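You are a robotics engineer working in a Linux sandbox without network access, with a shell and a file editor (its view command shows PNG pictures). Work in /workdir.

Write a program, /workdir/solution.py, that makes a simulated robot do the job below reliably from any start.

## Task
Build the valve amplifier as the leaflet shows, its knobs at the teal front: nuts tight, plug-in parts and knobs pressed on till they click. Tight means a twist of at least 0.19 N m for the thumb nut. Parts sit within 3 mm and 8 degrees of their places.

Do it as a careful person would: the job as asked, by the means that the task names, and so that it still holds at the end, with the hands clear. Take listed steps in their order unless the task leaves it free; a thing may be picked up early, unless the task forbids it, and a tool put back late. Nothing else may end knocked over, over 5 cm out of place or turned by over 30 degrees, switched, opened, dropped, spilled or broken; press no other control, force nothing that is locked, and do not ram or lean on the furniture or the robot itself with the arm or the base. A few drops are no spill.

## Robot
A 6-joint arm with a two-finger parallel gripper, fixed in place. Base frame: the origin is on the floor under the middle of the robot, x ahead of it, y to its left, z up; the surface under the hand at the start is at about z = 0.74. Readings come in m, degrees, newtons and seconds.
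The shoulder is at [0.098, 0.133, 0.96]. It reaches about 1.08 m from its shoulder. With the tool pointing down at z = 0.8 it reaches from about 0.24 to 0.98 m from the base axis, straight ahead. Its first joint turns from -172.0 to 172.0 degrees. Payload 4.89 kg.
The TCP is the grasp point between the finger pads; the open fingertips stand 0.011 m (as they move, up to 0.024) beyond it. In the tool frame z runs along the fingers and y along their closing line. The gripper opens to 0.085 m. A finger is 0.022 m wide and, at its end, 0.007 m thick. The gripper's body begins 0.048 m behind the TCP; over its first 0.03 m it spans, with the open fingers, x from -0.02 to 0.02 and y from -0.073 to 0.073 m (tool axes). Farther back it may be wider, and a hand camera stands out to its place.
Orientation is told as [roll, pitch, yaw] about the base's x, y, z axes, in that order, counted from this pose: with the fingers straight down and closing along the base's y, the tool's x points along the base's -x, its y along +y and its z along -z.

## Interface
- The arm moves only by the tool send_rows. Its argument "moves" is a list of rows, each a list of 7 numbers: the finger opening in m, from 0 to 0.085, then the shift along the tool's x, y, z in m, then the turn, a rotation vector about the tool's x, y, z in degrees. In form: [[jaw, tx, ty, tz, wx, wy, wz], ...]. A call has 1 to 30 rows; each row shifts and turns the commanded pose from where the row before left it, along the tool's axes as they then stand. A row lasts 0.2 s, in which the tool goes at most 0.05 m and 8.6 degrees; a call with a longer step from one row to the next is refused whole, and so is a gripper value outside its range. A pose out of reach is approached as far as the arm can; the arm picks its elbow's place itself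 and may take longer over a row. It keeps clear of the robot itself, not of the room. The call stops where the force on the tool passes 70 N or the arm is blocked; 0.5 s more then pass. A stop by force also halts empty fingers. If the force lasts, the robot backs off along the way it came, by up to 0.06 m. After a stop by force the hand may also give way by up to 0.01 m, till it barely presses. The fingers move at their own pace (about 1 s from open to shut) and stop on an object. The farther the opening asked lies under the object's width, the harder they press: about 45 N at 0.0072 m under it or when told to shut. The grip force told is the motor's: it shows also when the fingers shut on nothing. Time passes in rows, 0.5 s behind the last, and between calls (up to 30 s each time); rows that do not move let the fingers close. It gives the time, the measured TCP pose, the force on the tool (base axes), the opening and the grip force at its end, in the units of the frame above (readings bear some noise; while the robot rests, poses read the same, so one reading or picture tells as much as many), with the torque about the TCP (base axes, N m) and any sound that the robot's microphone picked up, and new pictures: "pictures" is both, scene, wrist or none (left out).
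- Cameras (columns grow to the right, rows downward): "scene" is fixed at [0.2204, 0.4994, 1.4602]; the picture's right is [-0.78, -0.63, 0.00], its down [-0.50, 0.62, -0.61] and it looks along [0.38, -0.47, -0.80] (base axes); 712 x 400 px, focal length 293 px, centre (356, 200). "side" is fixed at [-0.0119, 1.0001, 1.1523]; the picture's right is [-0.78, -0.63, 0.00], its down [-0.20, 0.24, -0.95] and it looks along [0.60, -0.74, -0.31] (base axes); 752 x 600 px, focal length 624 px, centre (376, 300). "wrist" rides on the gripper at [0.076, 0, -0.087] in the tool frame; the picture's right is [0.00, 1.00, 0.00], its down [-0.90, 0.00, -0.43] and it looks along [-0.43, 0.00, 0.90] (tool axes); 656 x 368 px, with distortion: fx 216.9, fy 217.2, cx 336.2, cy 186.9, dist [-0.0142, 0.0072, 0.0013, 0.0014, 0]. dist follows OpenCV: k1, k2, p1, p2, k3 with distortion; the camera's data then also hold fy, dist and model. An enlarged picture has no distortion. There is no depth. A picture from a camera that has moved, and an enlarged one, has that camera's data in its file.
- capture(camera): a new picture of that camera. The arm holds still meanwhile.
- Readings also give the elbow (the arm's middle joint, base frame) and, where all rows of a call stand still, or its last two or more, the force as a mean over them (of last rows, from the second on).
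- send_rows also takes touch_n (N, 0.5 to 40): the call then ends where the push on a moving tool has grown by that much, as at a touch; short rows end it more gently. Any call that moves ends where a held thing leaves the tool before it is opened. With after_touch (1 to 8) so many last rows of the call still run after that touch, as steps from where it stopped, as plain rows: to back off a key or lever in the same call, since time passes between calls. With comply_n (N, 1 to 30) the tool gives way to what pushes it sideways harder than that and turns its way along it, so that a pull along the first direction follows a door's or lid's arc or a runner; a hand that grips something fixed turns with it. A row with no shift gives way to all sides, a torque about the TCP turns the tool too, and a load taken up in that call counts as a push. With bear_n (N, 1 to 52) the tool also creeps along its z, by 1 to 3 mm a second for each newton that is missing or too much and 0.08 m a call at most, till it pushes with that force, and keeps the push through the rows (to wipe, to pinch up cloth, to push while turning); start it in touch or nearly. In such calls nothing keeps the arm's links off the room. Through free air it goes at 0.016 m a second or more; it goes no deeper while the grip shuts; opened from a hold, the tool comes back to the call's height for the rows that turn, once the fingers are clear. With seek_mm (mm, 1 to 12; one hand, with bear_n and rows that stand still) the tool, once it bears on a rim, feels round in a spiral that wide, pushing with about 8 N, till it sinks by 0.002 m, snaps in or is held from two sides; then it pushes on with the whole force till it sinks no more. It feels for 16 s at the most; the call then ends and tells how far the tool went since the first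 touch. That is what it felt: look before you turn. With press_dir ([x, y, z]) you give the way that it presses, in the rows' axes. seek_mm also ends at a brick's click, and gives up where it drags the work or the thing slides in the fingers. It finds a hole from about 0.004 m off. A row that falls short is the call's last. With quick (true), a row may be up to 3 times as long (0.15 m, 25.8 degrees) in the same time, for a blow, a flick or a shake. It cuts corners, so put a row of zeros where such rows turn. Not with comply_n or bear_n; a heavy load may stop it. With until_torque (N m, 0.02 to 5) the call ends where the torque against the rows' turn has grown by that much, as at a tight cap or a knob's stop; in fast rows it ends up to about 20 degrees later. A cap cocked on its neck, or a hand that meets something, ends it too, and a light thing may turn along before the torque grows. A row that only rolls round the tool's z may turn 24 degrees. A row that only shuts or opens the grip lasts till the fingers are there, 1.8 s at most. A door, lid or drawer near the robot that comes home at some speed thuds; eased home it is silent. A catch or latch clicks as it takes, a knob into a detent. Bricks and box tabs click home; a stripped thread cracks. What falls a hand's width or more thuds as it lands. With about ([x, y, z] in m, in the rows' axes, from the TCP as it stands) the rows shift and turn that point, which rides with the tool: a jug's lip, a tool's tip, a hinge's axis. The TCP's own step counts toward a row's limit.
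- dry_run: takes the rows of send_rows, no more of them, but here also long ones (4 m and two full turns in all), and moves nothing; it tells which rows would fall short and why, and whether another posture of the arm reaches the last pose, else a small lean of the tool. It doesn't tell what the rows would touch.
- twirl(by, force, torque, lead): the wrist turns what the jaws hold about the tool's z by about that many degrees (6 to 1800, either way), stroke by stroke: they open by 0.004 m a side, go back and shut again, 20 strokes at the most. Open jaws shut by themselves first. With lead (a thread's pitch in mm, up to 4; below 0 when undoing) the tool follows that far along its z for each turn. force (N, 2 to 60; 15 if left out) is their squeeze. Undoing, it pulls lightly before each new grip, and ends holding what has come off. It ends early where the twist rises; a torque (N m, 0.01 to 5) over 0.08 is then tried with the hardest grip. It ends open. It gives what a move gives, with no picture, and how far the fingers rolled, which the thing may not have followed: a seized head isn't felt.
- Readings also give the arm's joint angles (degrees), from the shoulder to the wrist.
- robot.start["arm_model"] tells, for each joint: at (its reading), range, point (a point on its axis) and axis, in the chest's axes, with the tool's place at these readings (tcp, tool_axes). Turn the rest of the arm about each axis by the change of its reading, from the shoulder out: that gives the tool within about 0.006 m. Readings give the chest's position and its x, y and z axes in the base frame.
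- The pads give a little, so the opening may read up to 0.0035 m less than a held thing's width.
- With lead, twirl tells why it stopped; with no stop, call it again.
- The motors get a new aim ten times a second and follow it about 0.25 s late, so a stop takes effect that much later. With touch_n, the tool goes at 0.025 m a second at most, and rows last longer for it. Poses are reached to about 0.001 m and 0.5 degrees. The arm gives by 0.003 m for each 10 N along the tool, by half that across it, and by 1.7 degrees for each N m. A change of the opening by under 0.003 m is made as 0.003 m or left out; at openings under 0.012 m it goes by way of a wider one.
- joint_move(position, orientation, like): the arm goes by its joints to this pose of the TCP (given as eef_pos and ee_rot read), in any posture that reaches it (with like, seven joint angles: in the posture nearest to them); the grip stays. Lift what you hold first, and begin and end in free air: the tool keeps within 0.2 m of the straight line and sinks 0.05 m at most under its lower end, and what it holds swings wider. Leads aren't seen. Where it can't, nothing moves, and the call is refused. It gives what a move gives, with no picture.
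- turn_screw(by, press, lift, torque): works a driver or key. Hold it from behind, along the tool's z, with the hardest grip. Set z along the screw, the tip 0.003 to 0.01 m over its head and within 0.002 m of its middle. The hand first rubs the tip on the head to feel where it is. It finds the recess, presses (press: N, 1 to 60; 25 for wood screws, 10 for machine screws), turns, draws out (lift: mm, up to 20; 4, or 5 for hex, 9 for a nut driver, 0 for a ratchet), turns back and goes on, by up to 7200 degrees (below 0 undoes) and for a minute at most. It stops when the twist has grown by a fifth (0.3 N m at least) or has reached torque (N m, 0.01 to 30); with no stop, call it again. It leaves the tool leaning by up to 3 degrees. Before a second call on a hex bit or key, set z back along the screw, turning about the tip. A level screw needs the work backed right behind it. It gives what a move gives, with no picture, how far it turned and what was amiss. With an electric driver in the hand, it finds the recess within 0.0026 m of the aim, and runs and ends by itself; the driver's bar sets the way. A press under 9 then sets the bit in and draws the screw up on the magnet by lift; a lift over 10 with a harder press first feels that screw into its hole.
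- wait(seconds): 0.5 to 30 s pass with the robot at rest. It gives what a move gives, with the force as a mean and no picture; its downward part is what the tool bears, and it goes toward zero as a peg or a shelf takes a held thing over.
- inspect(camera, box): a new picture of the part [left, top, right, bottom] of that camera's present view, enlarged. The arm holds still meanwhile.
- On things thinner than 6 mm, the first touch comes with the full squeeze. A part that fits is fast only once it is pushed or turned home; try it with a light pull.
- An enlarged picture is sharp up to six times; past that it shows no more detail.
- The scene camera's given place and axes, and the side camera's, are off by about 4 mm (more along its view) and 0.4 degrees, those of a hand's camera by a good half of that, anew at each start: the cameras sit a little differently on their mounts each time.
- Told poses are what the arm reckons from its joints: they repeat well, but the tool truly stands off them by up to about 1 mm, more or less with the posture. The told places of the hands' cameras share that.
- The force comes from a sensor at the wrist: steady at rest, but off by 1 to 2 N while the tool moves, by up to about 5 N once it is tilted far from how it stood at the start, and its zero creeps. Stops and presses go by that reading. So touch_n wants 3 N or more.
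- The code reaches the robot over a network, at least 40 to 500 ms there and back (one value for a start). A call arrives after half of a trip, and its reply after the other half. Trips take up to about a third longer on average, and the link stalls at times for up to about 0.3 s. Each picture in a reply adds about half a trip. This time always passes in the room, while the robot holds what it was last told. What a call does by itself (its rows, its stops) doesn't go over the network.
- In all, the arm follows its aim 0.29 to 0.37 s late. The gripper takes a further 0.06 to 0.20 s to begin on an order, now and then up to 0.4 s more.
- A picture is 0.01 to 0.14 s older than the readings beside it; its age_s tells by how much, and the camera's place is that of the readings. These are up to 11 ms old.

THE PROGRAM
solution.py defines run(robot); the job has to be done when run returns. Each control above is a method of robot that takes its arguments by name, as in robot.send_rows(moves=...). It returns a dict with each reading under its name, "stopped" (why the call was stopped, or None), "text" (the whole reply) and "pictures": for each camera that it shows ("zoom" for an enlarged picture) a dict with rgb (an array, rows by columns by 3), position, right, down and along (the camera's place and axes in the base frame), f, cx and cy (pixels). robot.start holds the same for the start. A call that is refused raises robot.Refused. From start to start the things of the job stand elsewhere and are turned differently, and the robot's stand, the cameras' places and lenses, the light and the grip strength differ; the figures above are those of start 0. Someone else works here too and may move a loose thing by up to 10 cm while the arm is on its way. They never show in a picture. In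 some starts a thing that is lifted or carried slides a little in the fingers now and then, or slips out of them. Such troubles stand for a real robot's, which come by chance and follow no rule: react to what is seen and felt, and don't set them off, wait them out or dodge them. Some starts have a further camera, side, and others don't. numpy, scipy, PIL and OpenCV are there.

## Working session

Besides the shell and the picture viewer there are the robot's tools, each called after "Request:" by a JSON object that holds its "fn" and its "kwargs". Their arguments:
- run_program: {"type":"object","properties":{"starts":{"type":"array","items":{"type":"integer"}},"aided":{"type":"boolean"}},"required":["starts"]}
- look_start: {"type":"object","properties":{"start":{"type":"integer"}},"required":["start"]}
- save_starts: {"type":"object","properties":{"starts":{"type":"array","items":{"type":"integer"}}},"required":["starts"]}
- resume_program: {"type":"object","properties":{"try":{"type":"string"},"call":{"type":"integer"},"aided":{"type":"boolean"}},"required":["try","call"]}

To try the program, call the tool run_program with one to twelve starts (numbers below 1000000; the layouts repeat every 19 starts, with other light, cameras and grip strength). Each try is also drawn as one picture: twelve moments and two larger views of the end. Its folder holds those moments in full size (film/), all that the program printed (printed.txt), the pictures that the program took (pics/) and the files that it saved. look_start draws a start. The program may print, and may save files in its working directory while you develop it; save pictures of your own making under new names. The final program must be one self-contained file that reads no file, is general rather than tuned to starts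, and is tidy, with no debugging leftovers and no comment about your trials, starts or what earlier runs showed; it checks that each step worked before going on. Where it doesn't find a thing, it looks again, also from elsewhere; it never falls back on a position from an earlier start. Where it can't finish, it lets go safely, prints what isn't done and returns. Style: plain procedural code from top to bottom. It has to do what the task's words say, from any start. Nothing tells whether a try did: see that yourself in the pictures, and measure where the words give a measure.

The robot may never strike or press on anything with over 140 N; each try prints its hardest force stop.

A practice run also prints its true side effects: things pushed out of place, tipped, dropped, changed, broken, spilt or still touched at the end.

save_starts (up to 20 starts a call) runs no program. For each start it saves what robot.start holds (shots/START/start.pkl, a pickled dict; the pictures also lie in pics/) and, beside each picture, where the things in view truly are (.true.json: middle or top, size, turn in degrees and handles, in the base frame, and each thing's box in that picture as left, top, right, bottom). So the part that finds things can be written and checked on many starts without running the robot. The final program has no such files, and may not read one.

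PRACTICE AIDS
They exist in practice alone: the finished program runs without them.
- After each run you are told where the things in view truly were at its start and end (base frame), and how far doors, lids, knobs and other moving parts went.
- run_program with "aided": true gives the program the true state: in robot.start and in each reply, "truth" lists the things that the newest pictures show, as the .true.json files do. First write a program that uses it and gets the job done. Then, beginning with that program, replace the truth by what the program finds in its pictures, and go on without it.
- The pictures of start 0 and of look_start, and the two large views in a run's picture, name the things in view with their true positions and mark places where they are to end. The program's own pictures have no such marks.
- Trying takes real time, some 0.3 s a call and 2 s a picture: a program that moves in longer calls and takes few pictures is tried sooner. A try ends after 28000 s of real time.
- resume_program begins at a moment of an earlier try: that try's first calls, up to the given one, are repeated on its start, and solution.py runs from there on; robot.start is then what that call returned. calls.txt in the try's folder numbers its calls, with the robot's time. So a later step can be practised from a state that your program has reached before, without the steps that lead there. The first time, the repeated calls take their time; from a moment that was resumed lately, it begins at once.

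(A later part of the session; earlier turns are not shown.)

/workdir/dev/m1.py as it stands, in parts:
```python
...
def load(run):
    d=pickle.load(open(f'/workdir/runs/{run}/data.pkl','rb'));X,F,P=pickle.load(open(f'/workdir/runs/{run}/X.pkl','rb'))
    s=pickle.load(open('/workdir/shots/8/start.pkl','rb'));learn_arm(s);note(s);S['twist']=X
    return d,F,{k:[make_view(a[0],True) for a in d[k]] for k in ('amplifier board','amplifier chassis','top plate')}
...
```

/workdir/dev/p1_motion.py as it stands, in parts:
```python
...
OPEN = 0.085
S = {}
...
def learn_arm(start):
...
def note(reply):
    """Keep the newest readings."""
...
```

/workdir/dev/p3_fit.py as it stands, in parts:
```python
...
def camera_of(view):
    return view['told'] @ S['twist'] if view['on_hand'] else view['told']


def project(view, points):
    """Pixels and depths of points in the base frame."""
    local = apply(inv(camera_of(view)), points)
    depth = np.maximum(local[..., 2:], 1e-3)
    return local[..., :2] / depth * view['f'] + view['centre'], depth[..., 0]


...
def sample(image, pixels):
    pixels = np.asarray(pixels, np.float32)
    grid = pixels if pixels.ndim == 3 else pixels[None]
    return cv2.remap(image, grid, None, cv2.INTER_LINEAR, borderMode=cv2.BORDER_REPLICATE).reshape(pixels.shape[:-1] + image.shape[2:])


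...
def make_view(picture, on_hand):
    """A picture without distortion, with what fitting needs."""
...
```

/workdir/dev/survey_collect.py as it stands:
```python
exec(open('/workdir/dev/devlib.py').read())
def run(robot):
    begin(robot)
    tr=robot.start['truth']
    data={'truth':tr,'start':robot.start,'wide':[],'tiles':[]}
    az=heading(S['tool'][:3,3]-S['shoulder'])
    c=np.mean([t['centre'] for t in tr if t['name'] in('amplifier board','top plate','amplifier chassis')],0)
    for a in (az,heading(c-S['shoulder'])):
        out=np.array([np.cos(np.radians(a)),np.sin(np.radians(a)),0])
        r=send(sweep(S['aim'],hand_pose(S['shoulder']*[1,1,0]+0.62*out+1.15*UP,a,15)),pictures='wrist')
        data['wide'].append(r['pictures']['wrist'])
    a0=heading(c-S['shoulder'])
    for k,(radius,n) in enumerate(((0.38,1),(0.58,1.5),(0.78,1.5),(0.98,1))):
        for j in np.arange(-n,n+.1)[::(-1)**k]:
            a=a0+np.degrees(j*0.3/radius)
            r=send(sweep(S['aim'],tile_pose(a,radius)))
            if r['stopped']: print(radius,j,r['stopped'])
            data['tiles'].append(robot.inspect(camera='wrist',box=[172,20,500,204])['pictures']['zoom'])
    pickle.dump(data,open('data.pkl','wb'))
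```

Request:
{"fn": "run_program", "kwargs": {"starts": [0,1,2,3,4,5,6,7,8,9], "aided": true}}

```text
start 0: the program ran to its end; ended at 39 s after 30 calls; force stops 0; side effects: none; picture: runs/011_start0/film.png
truly, at the start (base frame, m): amplifier chassis middle [0.574, 0.376, 0.776], turned 90.0 degrees; amplifier board middle [0.797, 0.591, 0.78], turned -88.0 degrees; top plate middle [0.798, 0.335, 0.764], turned -91.0 degrees; spacer sleeve middle [0.45, 0.247, 0.757], turned 169.0 degrees; spacer sleeve middle [0.45, 0.086, 0.757], turned 165.0 degrees; spacer sleeve middle [0.764, 0.061, 0.757], turned -166.0 degrees; spacer sleeve middle [0.683, 0.308, 0.757], turned -131.0 degrees; transformer middle [0.551, 0.662, 0.754], turned -90.0 degrees; speaker relay middle [0.744, 0.464, 0.75], turned 85.0 degrees; finned regulator middle [0.436, 0.504, 0.748], turned 168.0 degrees; can capacitor middle [0.423, 0.414, 0.751], turned 148.0 degrees; can capacitor middle [0.622, 0.674, 0.751], turned -84.0 degrees; radio valve middle [0.725, 0.189, 0.779], turned -69.0 degrees; radio valve middle [0.745, 0.139, 0.779], turned -69.0 degrees; control knob middle [0.665, 0.543, 0.748], turned -57.0 degrees; control knob middle [0.535, 0.509, 0.748], turned -81.0 degrees
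truly, at the end (base frame, m): amplifier chassis middle [0.574, 0.376, 0.776], turned 90.0 degrees; amplifier board middle [0.797, 0.591, 0.78], turned -88.0 degrees; top plate middle [0.798, 0.335, 0.764], turned -91.0 degrees; spacer sleeve middle [0.45, 0.247, 0.757], turned 169.0 degrees; spacer sleeve middle [0.45, 0.086, 0.757], turned 165.0 degrees; spacer sleeve middle [0.764, 0.061, 0.757], turned -166.0 degrees; spacer sleeve middle [0.683, 0.308, 0.757], turned -131.0 degrees; transformer middle [0.551, 0.662, 0.754], turned -90.0 degrees; speaker relay middle [0.744, 0.464, 0.75], turned 85.0 degrees; finned regulator middle [0.436, 0.504, 0.748], turned 168.0 degrees; can capacitor middle [0.423, 0.414, 0.751], turned 148.0 degrees; can capacitor middle [0.622, 0.674, 0.751], turned -84.0 degrees; radio valve middle [0.725, 0.189, 0.779], turned -69.0 degrees; radio valve middle [0.745, 0.139, 0.779], turned -69.0 degrees; control knob middle [0.665, 0.543, 0.748], turned -57.0 degrees; control knob middle [0.535, 0.509, 0.748], turned -81.0 degrees

start 1: the program ran to its end; ended at 46 s after 30 calls; force stops 0; side effects: none; picture: runs/011_start1/film.png
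truly, at the start (base frame, m): amplifier chassis middle [0.552, -0.476, 0.776], turned 4.0 degrees; amplifier board middle [0.781, -0.766, 0.78], turned 170.0 degrees; top plate middle [0.481, -0.766, 0.764], turned -179.0 degrees; spacer sleeve middle [0.29, -0.851, 0.757], turned 4.0 degrees; spacer sleeve middle [0.607, -0.672, 0.757], turned 116.0 degrees; spacer sleeve middle [0.292, -0.666, 0.757], turned 150.0 degrees; spacer sleeve middle [0.459, -0.598, 0.757], turned 20.0 degrees; transformer middle [0.853, -0.615, 0.754], turned 137.0 degrees; speaker relay middle [0.492, -0.665, 0.75], turned 94.0 degrees; finned regulator middle [0.804, -0.538, 0.748], turned 137.0 degrees; can capacitor middle [0.529, -0.582, 0.751], turned -23.0 degrees; can capacitor middle [0.401, -0.485, 0.751], turned -129.0 degrees; radio valve middle [0.321, -0.793, 0.779], turned 150.0 degrees; radio valve middle [0.274, -0.765, 0.779], turned 150.0 degrees; control knob middle [0.594, -0.585, 0.748], turned 169.0 degrees; control knob middle [0.695, -0.628, 0.748], turned 75.0 degrees
truly, at the end (base frame, m): amplifier chassis middle [0.552, -0.476, 0.776], turned 4.0 degrees; amplifier board middle [0.781, -0.766, 0.78], turned 170.0 degrees; top plate middle [0.481, -0.766, 0.764], turned -179.0 degrees; spacer sleeve middle [0.29, -0.851, 0.757], turned 4.0 degrees; spacer sleeve middle [0.607, -0.672, 0.757], turned 116.0 degrees; spacer sleeve middle [0.292, -0.666, 0.757], turned 150.0 degrees; spacer sleeve middle [0.459, -0.598, 0.757], turned 20.0 degrees; transformer middle [0.853, -0.615, 0.754], turned 137.0 degrees; speaker relay middle [0.492, -0.665, 0.75], turned 94.0 degrees; finned regulator middle [0.804, -0.538, 0.748], turned 137.0 degrees; can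 capacitor middle [0.529, -0.582, 0.751], turned -23.0 degrees; can capacitor middle [0.401, -0.485, 0.751], turned -129.0 degrees; radio valve middle [0.321, -0.793, 0.779], turned 150.0 degrees; radio valve middle [0.274, -0.765, 0.779], turned 150.0 degrees; control knob middle [0.594, -0.585, 0.748], turned 169.0 degrees; control knob middle [0.695, -0.628, 0.748], turned 75.0 degrees

start 2: the program ran to its end; ended at 41 s after 30 calls; force stops 0; side effects: none; picture: runs/011_start2/film.png
truly, at the start (base frame, m): amplifier chassis middle [0.593, 0.237, 0.776], turned -31.0 degrees; amplifier board middle [0.795, 0.413, 0.78], turned -90.0 degrees; top plate middle [0.792, 0.201, 0.764], turned -91.0 degrees; spacer sleeve middle [0.545, -0.005, 0.757], turned 75.0 degrees; spacer sleeve middle [0.664, 0.065, 0.757], turned -172.0 degrees; spacer sleeve middle [0.55, 0.052, 0.757], turned 12.0 degrees; spacer sleeve middle [0.581, -0.016, 0.757], turned 40.0 degrees; transformer middle [0.391, 0.34, 0.754], turned 144.0 degrees; speaker relay middle [0.682, 0.517, 0.75], turned -57.0 degrees; finned regulator middle [0.612, 0.502, 0.748], turned -145.0 degrees; can capacitor middle [0.516, 0.381, 0.751], turned 140.0 degrees; can capacitor middle [0.544, 0.503, 0.751], turned -135.0 degrees; radio valve middle [0.749, 0.062, 0.779], turned -59.0 degrees; radio valve middle [0.777, 0.016, 0.779], turned -59.0 degrees; control knob middle [0.7, 0.388, 0.748], turned -19.0 degrees; control knob middle [0.643, 0.385, 0.748], turned -80.0 degrees
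truly, at the end (base frame, m): amplifier chassis middle [0.593, 0.237, 0.776], turned -31.0 degrees; amplifier board middle [0.795, 0.413, 0.78], turned -90.0 degrees; top plate middle [0.792, 0.201, 0.764], turned -91.0 degrees; spacer sleeve middle [0.545, -0.005, 0.757], turned 75.0 degrees; spacer sleeve middle [0.664, 0.065, 0.757], turned -172.0 degrees; spacer sleeve middle [0.55, 0.052, 0.757], turned 12.0 degrees; spacer sleeve middle [0.581, -0.016, 0.757], turned 40.0 degrees; transformer middle [0.391, 0.34, 0.754], turned 144.0 degrees; speaker relay middle [0.682, 0.517, 0.75], turned -57.0 degrees; finned regulator middle [0.612, 0.502, 0.748], turned -145.0 degrees; can capacitor middle [0.516, 0.381, 0.751], turned 140.0 degrees; can capacitor middle [0.544, 0.503, 0.751], turned -135.0 degrees; radio valve middle [0.749, 0.062, 0.779], turned -59.0 degrees; radio valve middle [0.777, 0.016, 0.779], turned -59.0 degrees; control knob middle [0.7, 0.388, 0.748], turned -19.0 degrees; control knob middle [0.643, 0.385, 0.748], turned -80.0 degrees

start 3: the program ran to its end; ended at 43 s after 30 calls; force stops 0; side effects: none; picture: runs/011_start3/film.png
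truly, at the start (base frame, m): amplifier chassis middle [0.536, -0.305, 0.776], turned -1.0 degrees; amplifier board middle [0.729, -0.068, 0.779], turned -86.0 degrees; top plate middle [0.719, -0.306, 0.764], turned -85.0 degrees; spacer sleeve middle [0.406, -0.319, 0.757], turned 28.0 degrees; spacer sleeve middle [0.574, -0.567, 0.757], turned -91.0 degrees; spacer sleeve middle [0.566, -0.528, 0.757], turned -114.0 degrees; spacer sleeve middle [0.467, -0.455, 0.757], turned -179.0 degrees; transformer middle [0.545, 0.025, 0.754], turned 155.0 degrees; speaker relay middle [0.632, 0.031, 0.75], turned -29.0 degrees; finned regulator middle [0.485, -0.049, 0.748], turned 78.0 degrees; can capacitor middle [0.361, -0.106, 0.751], turned -151.0 degrees; can capacitor middle [0.542, -0.413, 0.751], turned 73.0 degrees; radio valve middle [0.725, -0.527, 0.779], turned -59.0 degrees; radio valve middle [0.752, -0.573, 0.779], turned -59.0 degrees; control knob middle [0.582, -0.136, 0.748], turned -102.0 degrees; control knob middle [0.452, -0.204, 0.748], turned -88.0 degrees
truly, at the end (base frame, m): amplifier chassis middle [0.536, -0.305, 0.776], turned -1.0 degrees; amplifier board middle [0.729, -0.068, 0.779], turned -86.0 degrees; top plate middle [0.719, -0.306, 0.764], turned -85.0 degrees; spacer sleeve middle [0.406, -0.319, 0.757], turned 28.0 degrees; spacer sleeve middle [0.574, -0.567, 0.757], turned -91.0 degrees; spacer sleeve middle [0.566, -0.528, 0.757], turned -114.0 degrees; spacer sleeve middle [0.467, -0.455, 0.757], turned -179.0 degrees; transformer middle [0.545, 0.025, 0.754], turned 155.0 degrees; speaker relay middle [0.632, 0.031, 0.75], turned -29.0 degrees; finned regulator middle [0.485, -0.049, 0.748], turned 78.0 degrees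; can capacitor middle [0.361, -0.106, 0.751], turned -151.0 degrees; can capacitor middle [0.542, -0.413, 0.751], turned 73.0 degrees; radio valve middle [0.725, -0.527, 0.779], turned -59.0 degrees; radio valve middle [0.752, -0.573, 0.779], turned -59.0 degrees; control knob middle [0.582, -0.136, 0.748], turned -102.0 degrees; control knob middle [0.452, -0.204, 0.748], turned -88.0 degrees

start 4: the program ran to its end; ended at 40 s after 30 calls; force stops 0; side effects: none; picture: runs/011_start4/film.png
truly, at the start (base frame, m): amplifier chassis middle [0.486, 0.464, 0.776], turned -49.0 degrees; amplifier board middle [0.444, 0.742, 0.78], turned -43.0 degrees; top plate middle [0.607, 0.568, 0.764], turned -48.0 degrees; spacer sleeve middle [0.702, 0.399, 0.757], turned 156.0 degrees; spacer sleeve middle [0.683, 0.287, 0.757], turned -30.0 degrees; spacer sleeve middle [0.371, 0.364, 0.757], turned -62.0 degrees; spacer sleeve middle [0.647, 0.15, 0.757], turned 50.0 degrees; transformer middle [0.203, 0.729, 0.754], turned -131.0 degrees; speaker relay middle [0.157, 0.597, 0.75], turned -18.0 degrees; finned regulator middle [0.313, 0.663, 0.748], turned 79.0 degrees; can capacitor middle [0.196, 0.518, 0.751], turned -97.0 degrees; can capacitor middle [0.255, 0.361, 0.751], turned 125.0 degrees; radio valve middle [0.73, 0.436, 0.779], turned -33.0 degrees; radio valve middle [0.775, 0.407, 0.779], turned -33.0 degrees; control knob middle [0.249, 0.51, 0.748], turned -45.0 degrees; control knob middle [0.313, 0.464, 0.748], turned -22.0 degrees
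truly, at the end (base frame, m): amplifier chassis middle [0.486, 0.464, 0.776], turned -49.0 degrees; amplifier board middle [0.444, 0.742, 0.78], turned -43.0 degrees; top plate middle [0.607, 0.568, 0.764], turned -48.0 degrees; spacer sleeve middle [0.702, 0.399, 0.757], turned 156.0 degrees; spacer sleeve middle [0.683, 0.287, 0.757], turned -30.0 degrees; spacer sleeve middle [0.371, 0.364, 0.757], turned -62.0 degrees; spacer sleeve middle [0.647, 0.15, 0.757], turned 50.0 degrees; transformer middle [0.203, 0.729, 0.754], turned -131.0 degrees; speaker relay middle [0.157, 0.597, 0.75], turned -18.0 degrees; finned regulator middle [0.313, 0.663, 0.748], turned 79.0 degrees; can capacitor middle [0.196, 0.518, 0.751], turned -97.0 degrees; can capacitor middle [0.255, 0.361, 0.751], turned 125.0 degrees; radio valve middle [0.73, 0.436, 0.779], turned -33.0 degrees; radio valve middle [0.775, 0.407, 0.779], turned -33.0 degrees; control knob middle [0.249, 0.51, 0.748], turned -45.0 degrees; control knob middle [0.313, 0.464, 0.748], turned -22.0 degrees

start 5: the program ran to its end; ended at 38 s after 30 calls; force stops 0; side effects: none; picture: runs/011_start5/film.png
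truly, at the start (base frame, m): amplifier chassis middle [0.454, 0.323, 0.776], turned -92.0 degrees; amplifier board middle [0.673, 0.509, 0.78], turned -94.0 degrees; top plate middle [0.735, 0.304, 0.764], turned -90.0 degrees; spacer sleeve middle [0.605, 0.342, 0.757], turned 89.0 degrees; spacer sleeve middle [0.539, -0.001, 0.757], turned -166.0 degrees; spacer sleeve middle [0.556, 0.275, 0.757], turned 136.0 degrees; spacer sleeve middle [0.632, 0.118, 0.757], turned -133.0 degrees; transformer middle [0.657, 0.653, 0.754], turned 112.0 degrees; speaker relay middle [0.446, 0.634, 0.75], turned -59.0 degrees; finned regulator middle [0.441, 0.57, 0.748], turned 38.0 degrees; can capacitor middle [0.606, 0.233, 0.751], turned 157.0 degrees; can capacitor middle [0.57, 0.423, 0.751], turned 36.0 degrees; radio valve middle [0.776, 0.127, 0.779], turned -124.0 degrees; radio valve middle [0.746, 0.082, 0.779], turned -124.0 degrees; control knob middle [0.557, 0.535, 0.748], turned -89.0 degrees; control knob middle [0.447, 0.471, 0.748], turned -123.0 degrees
truly, at the end (base frame, m): amplifier chassis middle [0.454, 0.323, 0.776], turned -92.0 degrees; amplifier board middle [0.673, 0.509, 0.78], turned -94.0 degrees; top plate middle [0.735, 0.304, 0.764], turned -90.0 degrees; spacer sleeve middle [0.605, 0.342, 0.757], turned 89.0 degrees; spacer sleeve middle [0.539, -0.001, 0.757], turned -166.0 degrees; spacer sleeve middle [0.556, 0.275, 0.757], turned 136.0 degrees; spacer sleeve middle [0.632, 0.118, 0.757], turned -133.0 degrees; transformer middle [0.657, 0.653, 0.754], turned 112.0 degrees; speaker relay middle [0.446, 0.634, 0.75], turned -59.0 degrees; finned regulator middle [0.441, 0.57, 0.748], turned 38.0 degrees; can capacitor middle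 [0.606, 0.233, 0.751], turned 157.0 degrees; can capacitor middle [0.57, 0.423, 0.751], turned 36.0 degrees; radio valve middle [0.776, 0.127, 0.779], turned -124.0 degrees; radio valve middle [0.746, 0.082, 0.779], turned -124.0 degrees; control knob middle [0.557, 0.535, 0.748], turned -89.0 degrees; control knob middle [0.447, 0.471, 0.748], turned -123.0 degrees

start 6: the program ran to its end; ended at 44 s after 30 calls; force stops 0; side effects: none; picture: runs/011_start6/film.png
truly, at the start (base frame, m): amplifier chassis middle [0.512, 0.5, 0.776], turned 94.0 degrees; amplifier board middle [0.761, 0.609, 0.78], turned -88.0 degrees; top plate middle [0.762, 0.398, 0.764], turned -89.0 degrees; spacer sleeve middle [0.619, 0.423, 0.757], turned -167.0 degrees; spacer sleeve middle [0.528, 0.158, 0.757], turned 176.0 degrees; spacer sleeve middle [0.611, 0.313, 0.757], turned 53.0 degrees; spacer sleeve middle [0.831, 0.244, 0.757], turned -96.0 degrees; transformer middle [0.393, 0.662, 0.754], turned 4.0 degrees; speaker relay middle [0.709, 0.781, 0.75], turned -169.0 degrees; finned regulator middle [0.481, 0.73, 0.748], turned 144.0 degrees; can capacitor middle [0.597, 0.363, 0.751], turned 156.0 degrees; can capacitor middle [0.615, 0.68, 0.751], turned 45.0 degrees; radio valve middle [0.769, 0.225, 0.779], turned -117.0 degrees; radio valve middle [0.744, 0.177, 0.779], turned -117.0 degrees; control knob middle [0.671, 0.587, 0.748], turned -62.0 degrees; control knob middle [0.644, 0.528, 0.748], turned -63.0 degrees
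truly, at the end (base frame, m): amplifier chassis middle [0.512, 0.5, 0.776], turned 94.0 degrees; amplifier board middle [0.761, 0.609, 0.78], turned -88.0 degrees; top plate middle [0.762, 0.398, 0.764], turned -89.0 degrees; spacer sleeve middle [0.619, 0.423, 0.757], turned -167.0 degrees; spacer sleeve middle [0.528, 0.158, 0.757], turned 176.0 degrees; spacer sleeve middle [0.611, 0.313, 0.757], turned 53.0 degrees; spacer sleeve middle [0.831, 0.244, 0.757], turned -96.0 degrees; transformer middle [0.393, 0.662, 0.754], turned 4.0 degrees; speaker relay middle [0.709, 0.781, 0.75], turned -169.0 degrees; finned regulator middle [0.481, 0.73, 0.748], turned 144.0 degrees; can capacitor middle [0.597, 0.363, 0.751], turned 156.0 degrees; can capacitor middle [0.615, 0.68, 0.751], turned 45.0 degrees; radio valve middle [0.769, 0.225, 0.779], turned -117.0 degrees; radio valve middle [0.744, 0.177, 0.779], turned -117.0 degrees; control knob middle [0.671, 0.587, 0.748], turned -62.0 degrees; control knob middle [0.644, 0.528, 0.748], turned -63.0 degrees

start 7: the program ran to its end; ended at 37 s after 30 calls; force stops 0; side effects: none; picture: runs/011_start7/film.png
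truly, at the start (base frame, m): amplifier chassis middle [0.416, 0.284, 0.776], turned -93.0 degrees; amplifier board middle [0.7, 0.715, 0.774], turned -93.0 degrees; top plate middle [0.785, 0.304, 0.764], turned -90.0 degrees; spacer sleeve middle [0.57, 0.463, 0.757], turned -8.0 degrees; spacer sleeve middle [0.648, 0.125, 0.757], turned -49.0 degrees; spacer sleeve middle [0.761, 0.045, 0.757], turned 5.0 degrees; spacer sleeve middle [0.857, 0.093, 0.757], turned 9.0 degrees; transformer middle [0.459, 0.533, 0.754], turned 76.0 degrees; speaker relay middle [0.512, 0.627, 0.75], turned -102.0 degrees; finned regulator middle [0.673, 0.485, 0.748], turned 1.0 degrees; can capacitor middle [0.617, 0.414, 0.751], turned 102.0 degrees; can capacitor middle [0.681, 0.39, 0.751], turned 168.0 degrees; radio valve middle [0.739, 0.155, 0.779], turned -101.0 degrees; radio valve middle [0.728, 0.102, 0.779], turned -101.0 degrees; control knob middle [0.53, 0.393, 0.748], turned -67.0 degrees; control knob middle [0.719, 0.44, 0.748], turned -59.0 degrees
truly, at the end (base frame, m): amplifier chassis middle [0.416, 0.284, 0.776], turned -93.0 degrees; amplifier board middle [0.7, 0.715, 0.774], turned -93.0 degrees; top plate middle [0.785, 0.304, 0.764], turned -90.0 degrees; spacer sleeve middle [0.57, 0.463, 0.757], turned -8.0 degrees; spacer sleeve middle [0.648, 0.125, 0.757], turned -49.0 degrees; spacer sleeve middle [0.761, 0.045, 0.757], turned 5.0 degrees; spacer sleeve middle [0.857, 0.093, 0.757], turned 9.0 degrees; transformer middle [0.459, 0.533, 0.754], turned 76.0 degrees; speaker relay middle [0.512, 0.627, 0.75], turned -102.0 degrees; finned regulator middle [0.673, 0.485, 0.748], turned 1.0 degrees; can capacitor middle [0.617, 0.414, 0.751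], turned 102.0 degrees; can capacitor middle [0.681, 0.39, 0.751], turned 168.0 degrees; radio valve middle [0.739, 0.155, 0.779], turned -101.0 degrees; radio valve middle [0.728, 0.102, 0.779], turned -101.0 degrees; control knob middle [0.53, 0.393, 0.748], turned -67.0 degrees; control knob middle [0.719, 0.44, 0.748], turned -59.0 degrees

start 8: the program ran to its end; ended at 35 s after 30 calls; force stops 0; side effects: none; picture: runs/011_start8/film.png
truly, at the start (base frame, m): amplifier chassis middle [0.556, 0.29, 0.776], turned -90.0 degrees; amplifier board middle [0.722, 0.46, 0.78], turned -85.0 degrees; top plate middle [0.735, 0.254, 0.764], turned -90.0 degrees; spacer sleeve middle [0.649, 0.319, 0.757], turned 2.0 degrees; spacer sleeve middle [0.511, 0.167, 0.757], turned -176.0 degrees; spacer sleeve middle [0.451, 0.364, 0.757], turned -145.0 degrees; spacer sleeve middle [0.458, 0.193, 0.757], turned -23.0 degrees; transformer middle [0.58, 0.532, 0.754], turned -85.0 degrees; speaker relay middle [0.329, 0.439, 0.75], turned -174.0 degrees; finned regulator middle [0.496, 0.62, 0.748], turned -142.0 degrees; can capacitor middle [0.643, 0.616, 0.751], turned 54.0 degrees; can capacitor middle [0.427, 0.421, 0.751], turned -41.0 degrees; radio valve middle [0.692, 0.069, 0.779], turned -95.0 degrees; radio valve middle [0.687, 0.016, 0.779], turned -95.0 degrees; control knob middle [0.607, 0.427, 0.748], turned -88.0 degrees; control knob middle [0.552, 0.468, 0.748], turned -69.0 degrees
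truly, at the end (base frame, m): amplifier chassis middle [0.556, 0.29, 0.776], turned -90.0 degrees; amplifier board middle [0.722, 0.46, 0.78], turned -85.0 degrees; top plate middle [0.735, 0.254, 0.764], turned -90.0 degrees; spacer sleeve middle [0.649, 0.319, 0.757], turned 2.0 degrees; spacer sleeve middle [0.511, 0.167, 0.757], turned -176.0 degrees; spacer sleeve middle [0.451, 0.364, 0.757], turned -145.0 degrees; spacer sleeve middle [0.458, 0.193, 0.757], turned -23.0 degrees; transformer middle [0.58, 0.532, 0.754], turned -85.0 degrees; speaker relay middle [0.329, 0.439, 0.75], turned -174.0 degrees; finned regulator middle [0.496, 0.62, 0.748], turned -142.0 degrees; can capacitor middle [0.643, 0.616, 0.751], turned 54.0 degrees; can capacitor middle [0.427, 0.421, 0.751], turned -41.0 degrees; radio valve middle [0.692, 0.069, 0.779], turned -95.0 degrees; radio valve middle [0.687, 0.016, 0.779], turned -95.0 degrees; control knob middle [0.607, 0.427, 0.748], turned -88.0 degrees; control knob middle [0.552, 0.468, 0.748], turned -69.0 degrees

start 9: the program ran to its end; ended at 37 s after 30 calls; force stops 0; side effects: none; picture: runs/011_start9/film.png
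truly, at the start (base frame, m): amplifier chassis middle [0.625, 0.385, 0.776], turned -77.0 degrees; amplifier board middle [0.835, 0.572, 0.78], turned -90.0 degrees; top plate middle [0.835, 0.354, 0.764], turned -90.0 degrees; spacer sleeve middle [0.485, 0.347, 0.757], turned -25.0 degrees; spacer sleeve middle [0.738, 0.351, 0.757], turned -60.0 degrees; spacer sleeve middle [0.745, 0.404, 0.757], turned 25.0 degrees; spacer sleeve middle [0.741, 0.146, 0.757], turned 178.0 degrees; transformer middle [0.705, 0.682, 0.754], turned 69.0 degrees; speaker relay middle [0.471, 0.425, 0.75], turned 143.0 degrees; finned regulator middle [0.795, 0.713, 0.748], turned -1.0 degrees; can capacitor middle [0.494, 0.52, 0.751], turned 59.0 degrees; can capacitor middle [0.497, 0.654, 0.751], turned -48.0 degrees; radio valve middle [0.798, 0.224, 0.779], turned -89.0 degrees; radio valve middle [0.799, 0.17, 0.779], turned -89.0 degrees; control knob middle [0.674, 0.604, 0.748], turned -111.0 degrees; control knob middle [0.749, 0.523, 0.748], turned -82.0 degrees
truly, at the end (base frame, m): amplifier chassis middle [0.625, 0.385, 0.776], turned -77.0 degrees; amplifier board middle [0.835, 0.572, 0.78], turned -90.0 degrees; top plate middle [0.835, 0.354, 0.764], turned -90.0 degrees; spacer sleeve middle [0.485, 0.347, 0.757], turned -25.0 degrees; spacer sleeve middle [0.738, 0.351, 0.757], turned -60.0 degrees; spacer sleeve middle [0.745, 0.404, 0.757], turned 25.0 degrees; spacer sleeve middle [0.741, 0.146, 0.757], turned 178.0 degrees; transformer middle [0.705, 0.682, 0.754], turned 69.0 degrees; speaker relay middle [0.471, 0.425, 0.75], turned 143.0 degrees; finned regulator middle [0.795, 0.713, 0.748], turned -1.0 degrees; can capacitor middle [0.494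, 0.52, 0.751], turned 59.0 degrees; can capacitor middle [0.497, 0.654, 0.751], turned -48.0 degrees; radio valve middle [0.798, 0.224, 0.779], turned -89.0 degrees; radio valve middle [0.799, 0.17, 0.779], turned -89.0 degrees; control knob middle [0.674, 0.604, 0.748], turned -111.0 degrees; control knob middle [0.749, 0.523, 0.748], turned -82.0 degrees
```

Request:
{"fn": "run_program", "kwargs": {"starts": [10,11,12,13,14,15,16,17,18], "aided": true}}

```text
start 10: the program ran to its end; ended at 43 s after 30 calls; force stops 0; side effects: none; picture: runs/012_start10/film.png
truly, at the start (base frame, m): amplifier chassis middle [0.482, -0.646, 0.776], turned 176.0 degrees; amplifier board middle [0.678, -0.828, 0.78], turned 180.0 degrees; top plate middle [0.454, -0.835, 0.764], turned 180.0 degrees; spacer sleeve middle [0.291, -0.67, 0.757], turned -114.0 degrees; spacer sleeve middle [0.436, -0.742, 0.757], turned -58.0 degrees; spacer sleeve middle [0.242, -0.542, 0.757], turned 76.0 degrees; spacer sleeve middle [0.23, -0.608, 0.757], turned 93.0 degrees; transformer middle [0.625, -0.559, 0.754], turned -36.0 degrees; speaker relay middle [0.626, -0.485, 0.75], turned 108.0 degrees; finned regulator middle [0.505, -0.5, 0.748], turned -157.0 degrees; can capacitor middle [0.624, -0.709, 0.751], turned -69.0 degrees; can capacitor middle [0.731, -0.655, 0.751], turned 161.0 degrees; radio valve middle [0.244, -0.788, 0.779], turned 170.0 degrees; radio valve middle [0.191, -0.779, 0.779], turned 170.0 degrees; control knob middle [0.681, -0.552, 0.748], turned -148.0 degrees; control knob middle [0.623, -0.657, 0.748], turned 173.0 degrees
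truly, at the end (base frame, m): amplifier chassis middle [0.482, -0.646, 0.776], turned 176.0 degrees; amplifier board middle [0.678, -0.828, 0.78], turned 180.0 degrees; top plate middle [0.454, -0.835, 0.764], turned 180.0 degrees; spacer sleeve middle [0.291, -0.67, 0.757], turned -114.0 degrees; spacer sleeve middle [0.436, -0.742, 0.757], turned -58.0 degrees; spacer sleeve middle [0.242, -0.542, 0.757], turned 76.0 degrees; spacer sleeve middle [0.23, -0.608, 0.757], turned 93.0 degrees; transformer middle [0.625, -0.559, 0.754], turned -36.0 degrees; speaker relay middle [0.626, -0.485, 0.75], turned 108.0 degrees; finned regulator middle [0.505, -0.5, 0.748], turned -157.0 degrees; can capacitor middle [0.624, -0.709, 0.751], turned -69.0 degrees; can capacitor middle [0.731, -0.655, 0.751], turned 161.0 degrees; radio valve middle [0.244, -0.788, 0.779], turned 170.0 degrees; radio valve middle [0.191, -0.779, 0.779], turned 170.0 degrees; control knob middle [0.681, -0.552, 0.748], turned -148.0 degrees; control knob middle [0.623, -0.657, 0.748], turned 173.0 degrees

start 11: the program ran to its end; ended at 38 s after 30 calls; force stops 0; side effects: none; picture: runs/012_start11/film.png
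truly, at the start (base frame, m): amplifier chassis middle [0.402, 0.52, 0.776], turned -49.0 degrees; amplifier board middle [0.385, 0.788, 0.78], turned 133.0 degrees; top plate middle [0.566, 0.628, 0.764], turned -45.0 degrees; spacer sleeve middle [0.811, 0.556, 0.757], turned 77.0 degrees; spacer sleeve middle [0.673, 0.472, 0.757], turned 30.0 degrees; spacer sleeve middle [0.297, 0.474, 0.757], turned 65.0 degrees; spacer sleeve middle [0.704, 0.449, 0.757], turned 98.0 degrees; transformer middle [0.16, 0.583, 0.754], turned 166.0 degrees; speaker relay middle [0.287, 0.712, 0.75], turned 47.0 degrees; finned regulator middle [0.221, 0.526, 0.748], turned -91.0 degrees; can capacitor middle [0.148, 0.71, 0.751], turned 97.0 degrees; can capacitor middle [0.344, 0.421, 0.751], turned 75.0 degrees; radio valve middle [0.551, 0.465, 0.779], turned -40.0 degrees; radio valve middle [0.592, 0.43, 0.779], turned -40.0 degrees; control knob middle [0.253, 0.684, 0.748], turned -55.0 degrees; control knob middle [0.297, 0.628, 0.748], turned -79.0 degrees
truly, at the end (base frame, m): amplifier chassis middle [0.402, 0.52, 0.776], turned -49.0 degrees; amplifier board middle [0.385, 0.788, 0.78], turned 133.0 degrees; top plate middle [0.566, 0.628, 0.764], turned -45.0 degrees; spacer sleeve middle [0.811, 0.556, 0.757], turned 77.0 degrees; spacer sleeve middle [0.673, 0.472, 0.757], turned 30.0 degrees; spacer sleeve middle [0.297, 0.474, 0.757], turned 65.0 degrees; spacer sleeve middle [0.704, 0.449, 0.757], turned 98.0 degrees; transformer middle [0.16, 0.583, 0.754], turned 166.0 degrees; speaker relay middle [0.287, 0.712, 0.75], turned 47.0 degrees; finned regulator middle [0.221, 0.526, 0.748], turned -91.0 degrees; can capacitor middle [0.148, 0.71, 0.751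], turned 97.0 degrees; can capacitor middle [0.344, 0.421, 0.751], turned 75.0 degrees; radio valve middle [0.551, 0.465, 0.779], turned -40.0 degrees; radio valve middle [0.592, 0.43, 0.779], turned -40.0 degrees; control knob middle [0.253, 0.684, 0.748], turned -55.0 degrees; control knob middle [0.297, 0.628, 0.748], turned -79.0 degrees

start 12: the program ran to its end; ended at 37 s after 30 calls; force stops 0; side effects: none; picture: runs/012_start12/film.png
truly, at the start (base frame, m): amplifier chassis middle [0.556, 0.39, 0.776], turned -90.0 degrees; amplifier board middle [0.735, 0.572, 0.78], turned -90.0 degrees; top plate middle [0.723, 0.349, 0.764], turned -98.0 degrees; spacer sleeve middle [0.351, 0.388, 0.757], turned -61.0 degrees; spacer sleeve middle [0.556, 0.112, 0.757], turned 72.0 degrees; spacer sleeve middle [0.424, 0.353, 0.757], turned 74.0 degrees; spacer sleeve middle [0.413, 0.23, 0.757], turned 174.0 degrees; transformer middle [0.43, 0.446, 0.754], turned 9.0 degrees; speaker relay middle [0.526, 0.624, 0.75], turned -142.0 degrees; finned regulator middle [0.64, 0.725, 0.748], turned 108.0 degrees; can capacitor middle [0.413, 0.525, 0.751], turned -14.0 degrees; can capacitor middle [0.454, 0.306, 0.751], turned -85.0 degrees; radio valve middle [0.739, 0.142, 0.779], turned -121.0 degrees; radio valve middle [0.711, 0.095, 0.779], turned -121.0 degrees; control knob middle [0.465, 0.517, 0.748], turned -65.0 degrees; control knob middle [0.609, 0.521, 0.748], turned -90.0 degrees
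truly, at the end (base frame, m): amplifier chassis middle [0.556, 0.39, 0.776], turned -90.0 degrees; amplifier board middle [0.735, 0.572, 0.78], turned -90.0 degrees; top plate middle [0.723, 0.349, 0.764], turned -98.0 degrees; spacer sleeve middle [0.351, 0.388, 0.757], turned -61.0 degrees; spacer sleeve middle [0.556, 0.112, 0.757], turned 72.0 degrees; spacer sleeve middle [0.424, 0.353, 0.757], turned 74.0 degrees; spacer sleeve middle [0.413, 0.23, 0.757], turned 174.0 degrees; transformer middle [0.43, 0.446, 0.754], turned 9.0 degrees; speaker relay middle [0.526, 0.624, 0.75], turned -142.0 degrees; finned regulator middle [0.64, 0.725, 0.748], turned 108.0 degrees; can capacitor middle [0.413, 0.525, 0.751], turned -14.0 degrees; can capacitor middle [0.454, 0.306, 0.751], turned -85.0 degrees; radio valve middle [0.739, 0.142, 0.779], turned -121.0 degrees; radio valve middle [0.711, 0.095, 0.779], turned -121.0 degrees; control knob middle [0.465, 0.517, 0.748], turned -65.0 degrees; control knob middle [0.609, 0.521, 0.748], turned -90.0 degrees

start 13: the program ran to its end; ended at 38 s after 30 calls; force stops 0; side effects: none; picture: runs/012_start13/film.png
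truly, at the start (base frame, m): amplifier chassis middle [0.433, -0.598, 0.776], turned -177.0 degrees; amplifier board middle [0.677, -0.785, 0.78], turned 0.0 degrees; top plate middle [0.413, -0.778, 0.764], turned -14.0 degrees; spacer sleeve middle [0.391, -0.427, 0.757], turned 161.0 degrees; spacer sleeve middle [0.269, -0.542, 0.757], turned -29.0 degrees; spacer sleeve middle [0.277, -0.836, 0.757], turned -50.0 degrees; spacer sleeve middle [0.201, -0.844, 0.757], turned 82.0 degrees; transformer middle [0.804, -0.564, 0.754], turned 125.0 degrees; speaker relay middle [0.513, -0.412, 0.75], turned -154.0 degrees; finned regulator middle [0.674, -0.361, 0.748], turned 137.0 degrees; can capacitor middle [0.672, -0.469, 0.751], turned 5.0 degrees; can capacitor middle [0.578, -0.509, 0.751], turned 38.0 degrees; radio valve middle [0.256, -0.771, 0.779], turned -179.0 degrees; radio valve middle [0.202, -0.772, 0.779], turned -179.0 degrees; control knob middle [0.511, -0.471, 0.748], turned 173.0 degrees; control knob middle [0.621, -0.647, 0.748], turned -173.0 degrees
truly, at the end (base frame, m): amplifier chassis middle [0.433, -0.598, 0.776], turned -177.0 degrees; amplifier board middle [0.677, -0.785, 0.78], turned 0.0 degrees; top plate middle [0.413, -0.778, 0.764], turned -14.0 degrees; spacer sleeve middle [0.391, -0.427, 0.757], turned 161.0 degrees; spacer sleeve middle [0.269, -0.542, 0.757], turned -29.0 degrees; spacer sleeve middle [0.277, -0.836, 0.757], turned -50.0 degrees; spacer sleeve middle [0.201, -0.844, 0.757], turned 82.0 degrees; transformer middle [0.804, -0.564, 0.754], turned 125.0 degrees; speaker relay middle [0.513, -0.412, 0.75], turned -154.0 degrees; finned regulator middle [0.674, -0.361, 0.748], turned 137.0 degrees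; can capacitor middle [0.672, -0.469, 0.751], turned 5.0 degrees; can capacitor middle [0.578, -0.509, 0.751], turned 38.0 degrees; radio valve middle [0.256, -0.771, 0.779], turned -179.0 degrees; radio valve middle [0.202, -0.772, 0.779], turned -179.0 degrees; control knob middle [0.511, -0.471, 0.748], turned 173.0 degrees; control knob middle [0.621, -0.647, 0.748], turned -173.0 degrees

start 14: the program ran to its end; ended at 43 s after 30 calls; force stops 0; side effects: none; picture: runs/012_start14/film.png
truly, at the start (base frame, m): amplifier chassis middle [0.569, -0.491, 0.776], turned -163.0 degrees; amplifier board middle [0.75, -0.724, 0.776], turned 17.0 degrees; top plate middle [0.493, -0.785, 0.764], turned 179.0 degrees; spacer sleeve middle [0.491, -0.615, 0.757], turned -12.0 degrees; spacer sleeve middle [0.3, -0.638, 0.757], turned -106.0 degrees; spacer sleeve middle [0.25, -0.482, 0.757], turned 8.0 degrees; spacer sleeve middle [0.351, -0.767, 0.757], turned 82.0 degrees; transformer middle [0.515, -0.685, 0.754], turned 7.0 degrees; speaker relay middle [0.551, -0.617, 0.75], turned 105.0 degrees; finned regulator middle [0.851, -0.585, 0.748], turned -173.0 degrees; can capacitor middle [0.773, -0.525, 0.751], turned -14.0 degrees; can capacitor middle [0.745, -0.38, 0.751], turned 170.0 degrees; radio valve middle [0.293, -0.781, 0.779], turned 146.0 degrees; radio valve middle [0.248, -0.751, 0.779], turned 146.0 degrees; control knob middle [0.6, -0.661, 0.748], turned 153.0 degrees; control knob middle [0.654, -0.606, 0.748], turned -179.0 degrees
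truly, at the end (base frame, m): amplifier chassis middle [0.569, -0.491, 0.776], turned -163.0 degrees; amplifier board middle [0.75, -0.724, 0.776], turned 17.0 degrees; top plate middle [0.493, -0.785, 0.764], turned 179.0 degrees; spacer sleeve middle [0.491, -0.615, 0.757], turned -12.0 degrees; spacer sleeve middle [0.3, -0.638, 0.757], turned -106.0 degrees; spacer sleeve middle [0.25, -0.482, 0.757], turned 8.0 degrees; spacer sleeve middle [0.351, -0.767, 0.757], turned 82.0 degrees; transformer middle [0.515, -0.685, 0.754], turned 7.0 degrees; speaker relay middle [0.551, -0.617, 0.75], turned 105.0 degrees; finned regulator middle [0.851, -0.585, 0.748], turned -173.0 degrees; can capacitor middle [0.773, -0.525, 0.751], turned -14.0 degrees; can capacitor middle [0.745, -0.38, 0.751], turned 170.0 degrees; radio valve middle [0.293, -0.781, 0.779], turned 146.0 degrees; radio valve middle [0.248, -0.751, 0.779], turned 146.0 degrees; control knob middle [0.6, -0.661, 0.748], turned 153.0 degrees; control knob middle [0.654, -0.606, 0.748], turned -179.0 degrees

start 15: the program ran to its end; ended at 43 s after 30 calls; force stops 0; side effects: none; picture: runs/012_start15/film.png
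truly, at the start (base frame, m): amplifier chassis middle [0.572, 0.443, 0.776], turned -86.0 degrees; amplifier board middle [0.785, 0.655, 0.78], turned -89.0 degrees; top plate middle [0.787, 0.385, 0.764], turned -90.0 degrees; spacer sleeve middle [0.433, 0.483, 0.757], turned 76.0 degrees; spacer sleeve middle [0.58, 0.203, 0.757], turned -88.0 degrees; spacer sleeve middle [0.488, 0.226, 0.757], turned -105.0 degrees; spacer sleeve middle [0.462, 0.322, 0.757], turned 158.0 degrees; transformer middle [0.448, 0.764, 0.754], turned -100.0 degrees; speaker relay middle [0.679, 0.658, 0.75], turned 127.0 degrees; finned regulator middle [0.69, 0.528, 0.748], turned 138.0 degrees; can capacitor middle [0.413, 0.404, 0.751], turned -150.0 degrees; can capacitor middle [0.682, 0.443, 0.751], turned -17.0 degrees; radio valve middle [0.705, 0.251, 0.779], turned -72.0 degrees; radio valve middle [0.721, 0.2, 0.779], turned -72.0 degrees; control knob middle [0.623, 0.674, 0.748], turned -69.0 degrees; control knob middle [0.598, 0.596, 0.748], turned -115.0 degrees
truly, at the end (base frame, m): amplifier chassis middle [0.572, 0.443, 0.776], turned -86.0 degrees; amplifier board middle [0.785, 0.655, 0.78], turned -89.0 degrees; top plate middle [0.787, 0.385, 0.764], turned -90.0 degrees; spacer sleeve middle [0.433, 0.483, 0.757], turned 76.0 degrees; spacer sleeve middle [0.58, 0.203, 0.757], turned -88.0 degrees; spacer sleeve middle [0.488, 0.226, 0.757], turned -105.0 degrees; spacer sleeve middle [0.462, 0.322, 0.757], turned 158.0 degrees; transformer middle [0.448, 0.764, 0.754], turned -100.0 degrees; speaker relay middle [0.679, 0.658, 0.75], turned 127.0 degrees; finned regulator middle [0.69, 0.528, 0.748], turned 138.0 degrees; can capacitor middle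 [0.413, 0.404, 0.751], turned -150.0 degrees; can capacitor middle [0.682, 0.443, 0.751], turned -17.0 degrees; radio valve middle [0.705, 0.251, 0.779], turned -72.0 degrees; radio valve middle [0.721, 0.2, 0.779], turned -72.0 degrees; control knob middle [0.623, 0.674, 0.748], turned -69.0 degrees; control knob middle [0.598, 0.596, 0.748], turned -115.0 degrees

start 16: the program ran to its end; ended at 40 s after 30 calls; force stops 0; side effects: none; picture: runs/012_start16/film.png
truly, at the start (base frame, m): amplifier chassis middle [0.395, 0.415, 0.776], turned -111.0 degrees; amplifier board middle [0.697, 0.567, 0.78], turned -88.0 degrees; top plate middle [0.695, 0.335, 0.764], turned -87.0 degrees; spacer sleeve middle [0.616, 0.117, 0.757], turned 96.0 degrees; spacer sleeve middle [0.365, 0.108, 0.757], turned 161.0 degrees; spacer sleeve middle [0.515, 0.371, 0.757], turned -23.0 degrees; spacer sleeve middle [0.516, 0.049, 0.757], turned -106.0 degrees; transformer middle [0.46, 0.646, 0.754], turned -14.0 degrees; speaker relay middle [0.595, 0.461, 0.75], turned 164.0 degrees; finned regulator middle [0.536, 0.644, 0.748], turned -72.0 degrees; can capacitor middle [0.648, 0.721, 0.751], turned -68.0 degrees; can capacitor middle [0.367, 0.726, 0.751], turned -124.0 degrees; radio valve middle [0.734, 0.151, 0.779], turned -94.0 degrees; radio valve middle [0.729, 0.098, 0.779], turned -94.0 degrees; control knob middle [0.595, 0.571, 0.748], turned -95.0 degrees; control knob middle [0.545, 0.456, 0.748], turned -97.0 degrees
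truly, at the end (base frame, m): amplifier chassis middle [0.395, 0.415, 0.776], turned -111.0 degrees; amplifier board middle [0.697, 0.567, 0.78], turned -88.0 degrees; top plate middle [0.695, 0.335, 0.764], turned -87.0 degrees; spacer sleeve middle [0.616, 0.117, 0.757], turned 96.0 degrees; spacer sleeve middle [0.365, 0.108, 0.757], turned 161.0 degrees; spacer sleeve middle [0.515, 0.371, 0.757], turned -23.0 degrees; spacer sleeve middle [0.516, 0.049, 0.757], turned -106.0 degrees; transformer middle [0.46, 0.646, 0.754], turned -14.0 degrees; speaker relay middle [0.595, 0.461, 0.75], turned 164.0 degrees; finned regulator middle [0.536, 0.644, 0.748], turned -72.0 degrees; can capacitor middle [0.648, 0.721, 0.751], turned -68.0 degrees; can capacitor middle [0.367, 0.726, 0.751], turned -124.0 degrees; radio valve middle [0.734, 0.151, 0.779], turned -94.0 degrees; radio valve middle [0.729, 0.098, 0.779], turned -94.0 degrees; control knob middle [0.595, 0.571, 0.748], turned -95.0 degrees; control knob middle [0.545, 0.456, 0.748], turned -97.0 degrees

start 17: the program ran to its end; ended at 52 s after 30 calls; force stops 0; side effects: none; picture: runs/012_start17/film.png
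truly, at the start (base frame, m): amplifier chassis middle [0.606, 0.34, 0.776], turned -90.0 degrees; amplifier board middle [0.638, 0.707, 0.773], turned 105.0 degrees; top plate middle [0.77, 0.293, 0.764], turned -95.0 degrees; spacer sleeve middle [0.804, 0.087, 0.757], turned -134.0 degrees; spacer sleeve middle [0.582, 0.207, 0.757], turned 83.0 degrees; spacer sleeve middle [0.898, 0.08, 0.757], turned 44.0 degrees; spacer sleeve middle [0.595, 0.516, 0.757], turned -23.0 degrees; transformer middle [0.435, 0.302, 0.754], turned 59.0 degrees; speaker relay middle [0.484, 0.371, 0.75], turned 139.0 degrees; finned regulator middle [0.471, 0.694, 0.748], turned 15.0 degrees; can capacitor middle [0.735, 0.485, 0.751], turned 172.0 degrees; can capacitor middle [0.405, 0.505, 0.751], turned 33.0 degrees; radio valve middle [0.685, 0.129, 0.779], turned -89.0 degrees; radio valve middle [0.686, 0.075, 0.779], turned -89.0 degrees; control knob middle [0.489, 0.435, 0.748], turned -124.0 degrees; control knob middle [0.657, 0.475, 0.748], turned -93.0 degrees
truly, at the end (base frame, m): amplifier chassis middle [0.606, 0.34, 0.776], turned -90.0 degrees; amplifier board middle [0.638, 0.707, 0.773], turned 105.0 degrees; top plate middle [0.77, 0.293, 0.764], turned -95.0 degrees; spacer sleeve middle [0.804, 0.087, 0.757], turned -134.0 degrees; spacer sleeve middle [0.582, 0.207, 0.757], turned 83.0 degrees; spacer sleeve middle [0.898, 0.08, 0.757], turned 44.0 degrees; spacer sleeve middle [0.595, 0.516, 0.757], turned -23.0 degrees; transformer middle [0.435, 0.302, 0.754], turned 59.0 degrees; speaker relay middle [0.484, 0.371, 0.75], turned 139.0 degrees; finned regulator middle [0.471, 0.694, 0.748], turned 15.0 degrees; can capacitor middle [0.735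, 0.485, 0.751], turned 172.0 degrees; can capacitor middle [0.405, 0.505, 0.751], turned 33.0 degrees; radio valve middle [0.685, 0.129, 0.779], turned -89.0 degrees; radio valve middle [0.686, 0.075, 0.779], turned -89.0 degrees; control knob middle [0.489, 0.435, 0.748], turned -124.0 degrees; control knob middle [0.657, 0.475, 0.748], turned -93.0 degrees

start 18: the program ran to its end; ended at 44 s after 30 calls; force stops 0; side effects: none; picture: runs/012_start18/film.png
truly, at the start (base frame, m): amplifier chassis middle [0.6, 0.296, 0.776], turned 178.0 degrees; amplifier board middle [0.774, 0.523, 0.78], turned -85.0 degrees; top plate middle [0.781, 0.313, 0.764], turned -88.0 degrees; spacer sleeve middle [0.772, -0.025, 0.757], turned -172.0 degrees; spacer sleeve middle [0.569, 0.184, 0.757], turned 7.0 degrees; spacer sleeve middle [0.431, 0.291, 0.757], turned 122.0 degrees; spacer sleeve middle [0.718, 0.023, 0.757], turned -145.0 degrees; transformer middle [0.632, 0.615, 0.754], turned 137.0 degrees; speaker relay middle [0.652, 0.452, 0.75], turned -60.0 degrees; finned regulator middle [0.429, 0.34, 0.748], turned 149.0 degrees; can capacitor middle [0.454, 0.42, 0.751], turned 78.0 degrees; can capacitor middle [0.692, 0.73, 0.751], turned 139.0 degrees; radio valve middle [0.705, 0.162, 0.779], turned -71.0 degrees; radio valve middle [0.723, 0.111, 0.779], turned -71.0 degrees; control knob middle [0.548, 0.469, 0.748], turned -108.0 degrees; control knob middle [0.52, 0.393, 0.748], turned -68.0 degrees
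truly, at the end (base frame, m): amplifier chassis middle [0.6, 0.296, 0.776], turned 178.0 degrees; amplifier board middle [0.774, 0.523, 0.78], turned -85.0 degrees; top plate middle [0.781, 0.313, 0.764], turned -88.0 degrees; spacer sleeve middle [0.772, -0.025, 0.757], turned -172.0 degrees; spacer sleeve middle [0.569, 0.184, 0.757], turned 7.0 degrees; spacer sleeve middle [0.431, 0.291, 0.757], turned 122.0 degrees; spacer sleeve middle [0.718, 0.023, 0.757], turned -145.0 degrees; transformer middle [0.632, 0.615, 0.754], turned 137.0 degrees; speaker relay middle [0.652, 0.452, 0.75], turned -60.0 degrees; finned regulator middle [0.429, 0.34, 0.748], turned 149.0 degrees; can capacitor middle [0.454, 0.42, 0.751], turned 78.0 degrees; can capacitor middle [0.692, 0.73, 0.751], turned 139.0 degrees; radio valve middle [0.705, 0.162, 0.779], turned -71.0 degrees; radio valve middle [0.723, 0.111, 0.779], turned -71.0 degrees; control knob middle [0.548, 0.469, 0.748], turned -108.0 degrees; control knob middle [0.52, 0.393, 0.748], turned -68.0 degrees
```

```bash
cd /workdir
cat > dev/sv.py <<'E'
exec(open('/workdir/dev/devlib.py').read())
import glob
def load_sv(n):
    d=pickle.load(open(glob.glob(f'/workdir/runs/01[12]_start{n}/data.pkl')[0],'rb'))
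    S.clear(); learn_arm(d['start']); note(d['start']); S['twist']=np.eye(4); S['jaw']=OPEN
    d['views']=[make_view(p,True) for p in d['tiles']]
    d['wides']=[make_view(p,True) for p in d['wide']]
    return d
def mosaic(views,c,half=.5,res=.001,z=.745):
    xs=np.arange(-half,half,res)
    g=np.stack([c[0]-xs[:,None]+0*xs,c[1]-xs[None]+0*xs[:,None],np.full((len(xs),len(xs)),z)],-1)
    best=np.full(g.shape[:2],1e9);im=np.zeros(g.shape,np.uint8)
    for v in views:
        uv,dep=project(v,g);h,w=v['rgb'].shape[:2]
        ok=(uv>0).all(-1)&(uv<(w-1,h-1)).all(-1)
        d=np.where(ok,np.linalg.norm((g-camera_of(v)[:3,3])[...,:2],axis=-1),1e9)
        m=d<best;im[m]=sample(v['rgb'],uv)[m];best[m]=d[m]
    return im
E
python3 - <<'E'
exec(open('/workdir/dev/sv.py').read())
ims=[]
for n in (1,7):
    d=load_sv(n);c=np.mean([t['centre'] for t in d['truth'][:3]],0)
    ims.append(mosaic(d['views'],c,.45,.001))
print(d['views'][0]['rgb'].shape,d['views'][0]['f'])
cv2.imwrite('/tmp/a.png',np.hstack(ims)[...,::-1])
E
```

```text
(373, 656, 3) 429.9
```

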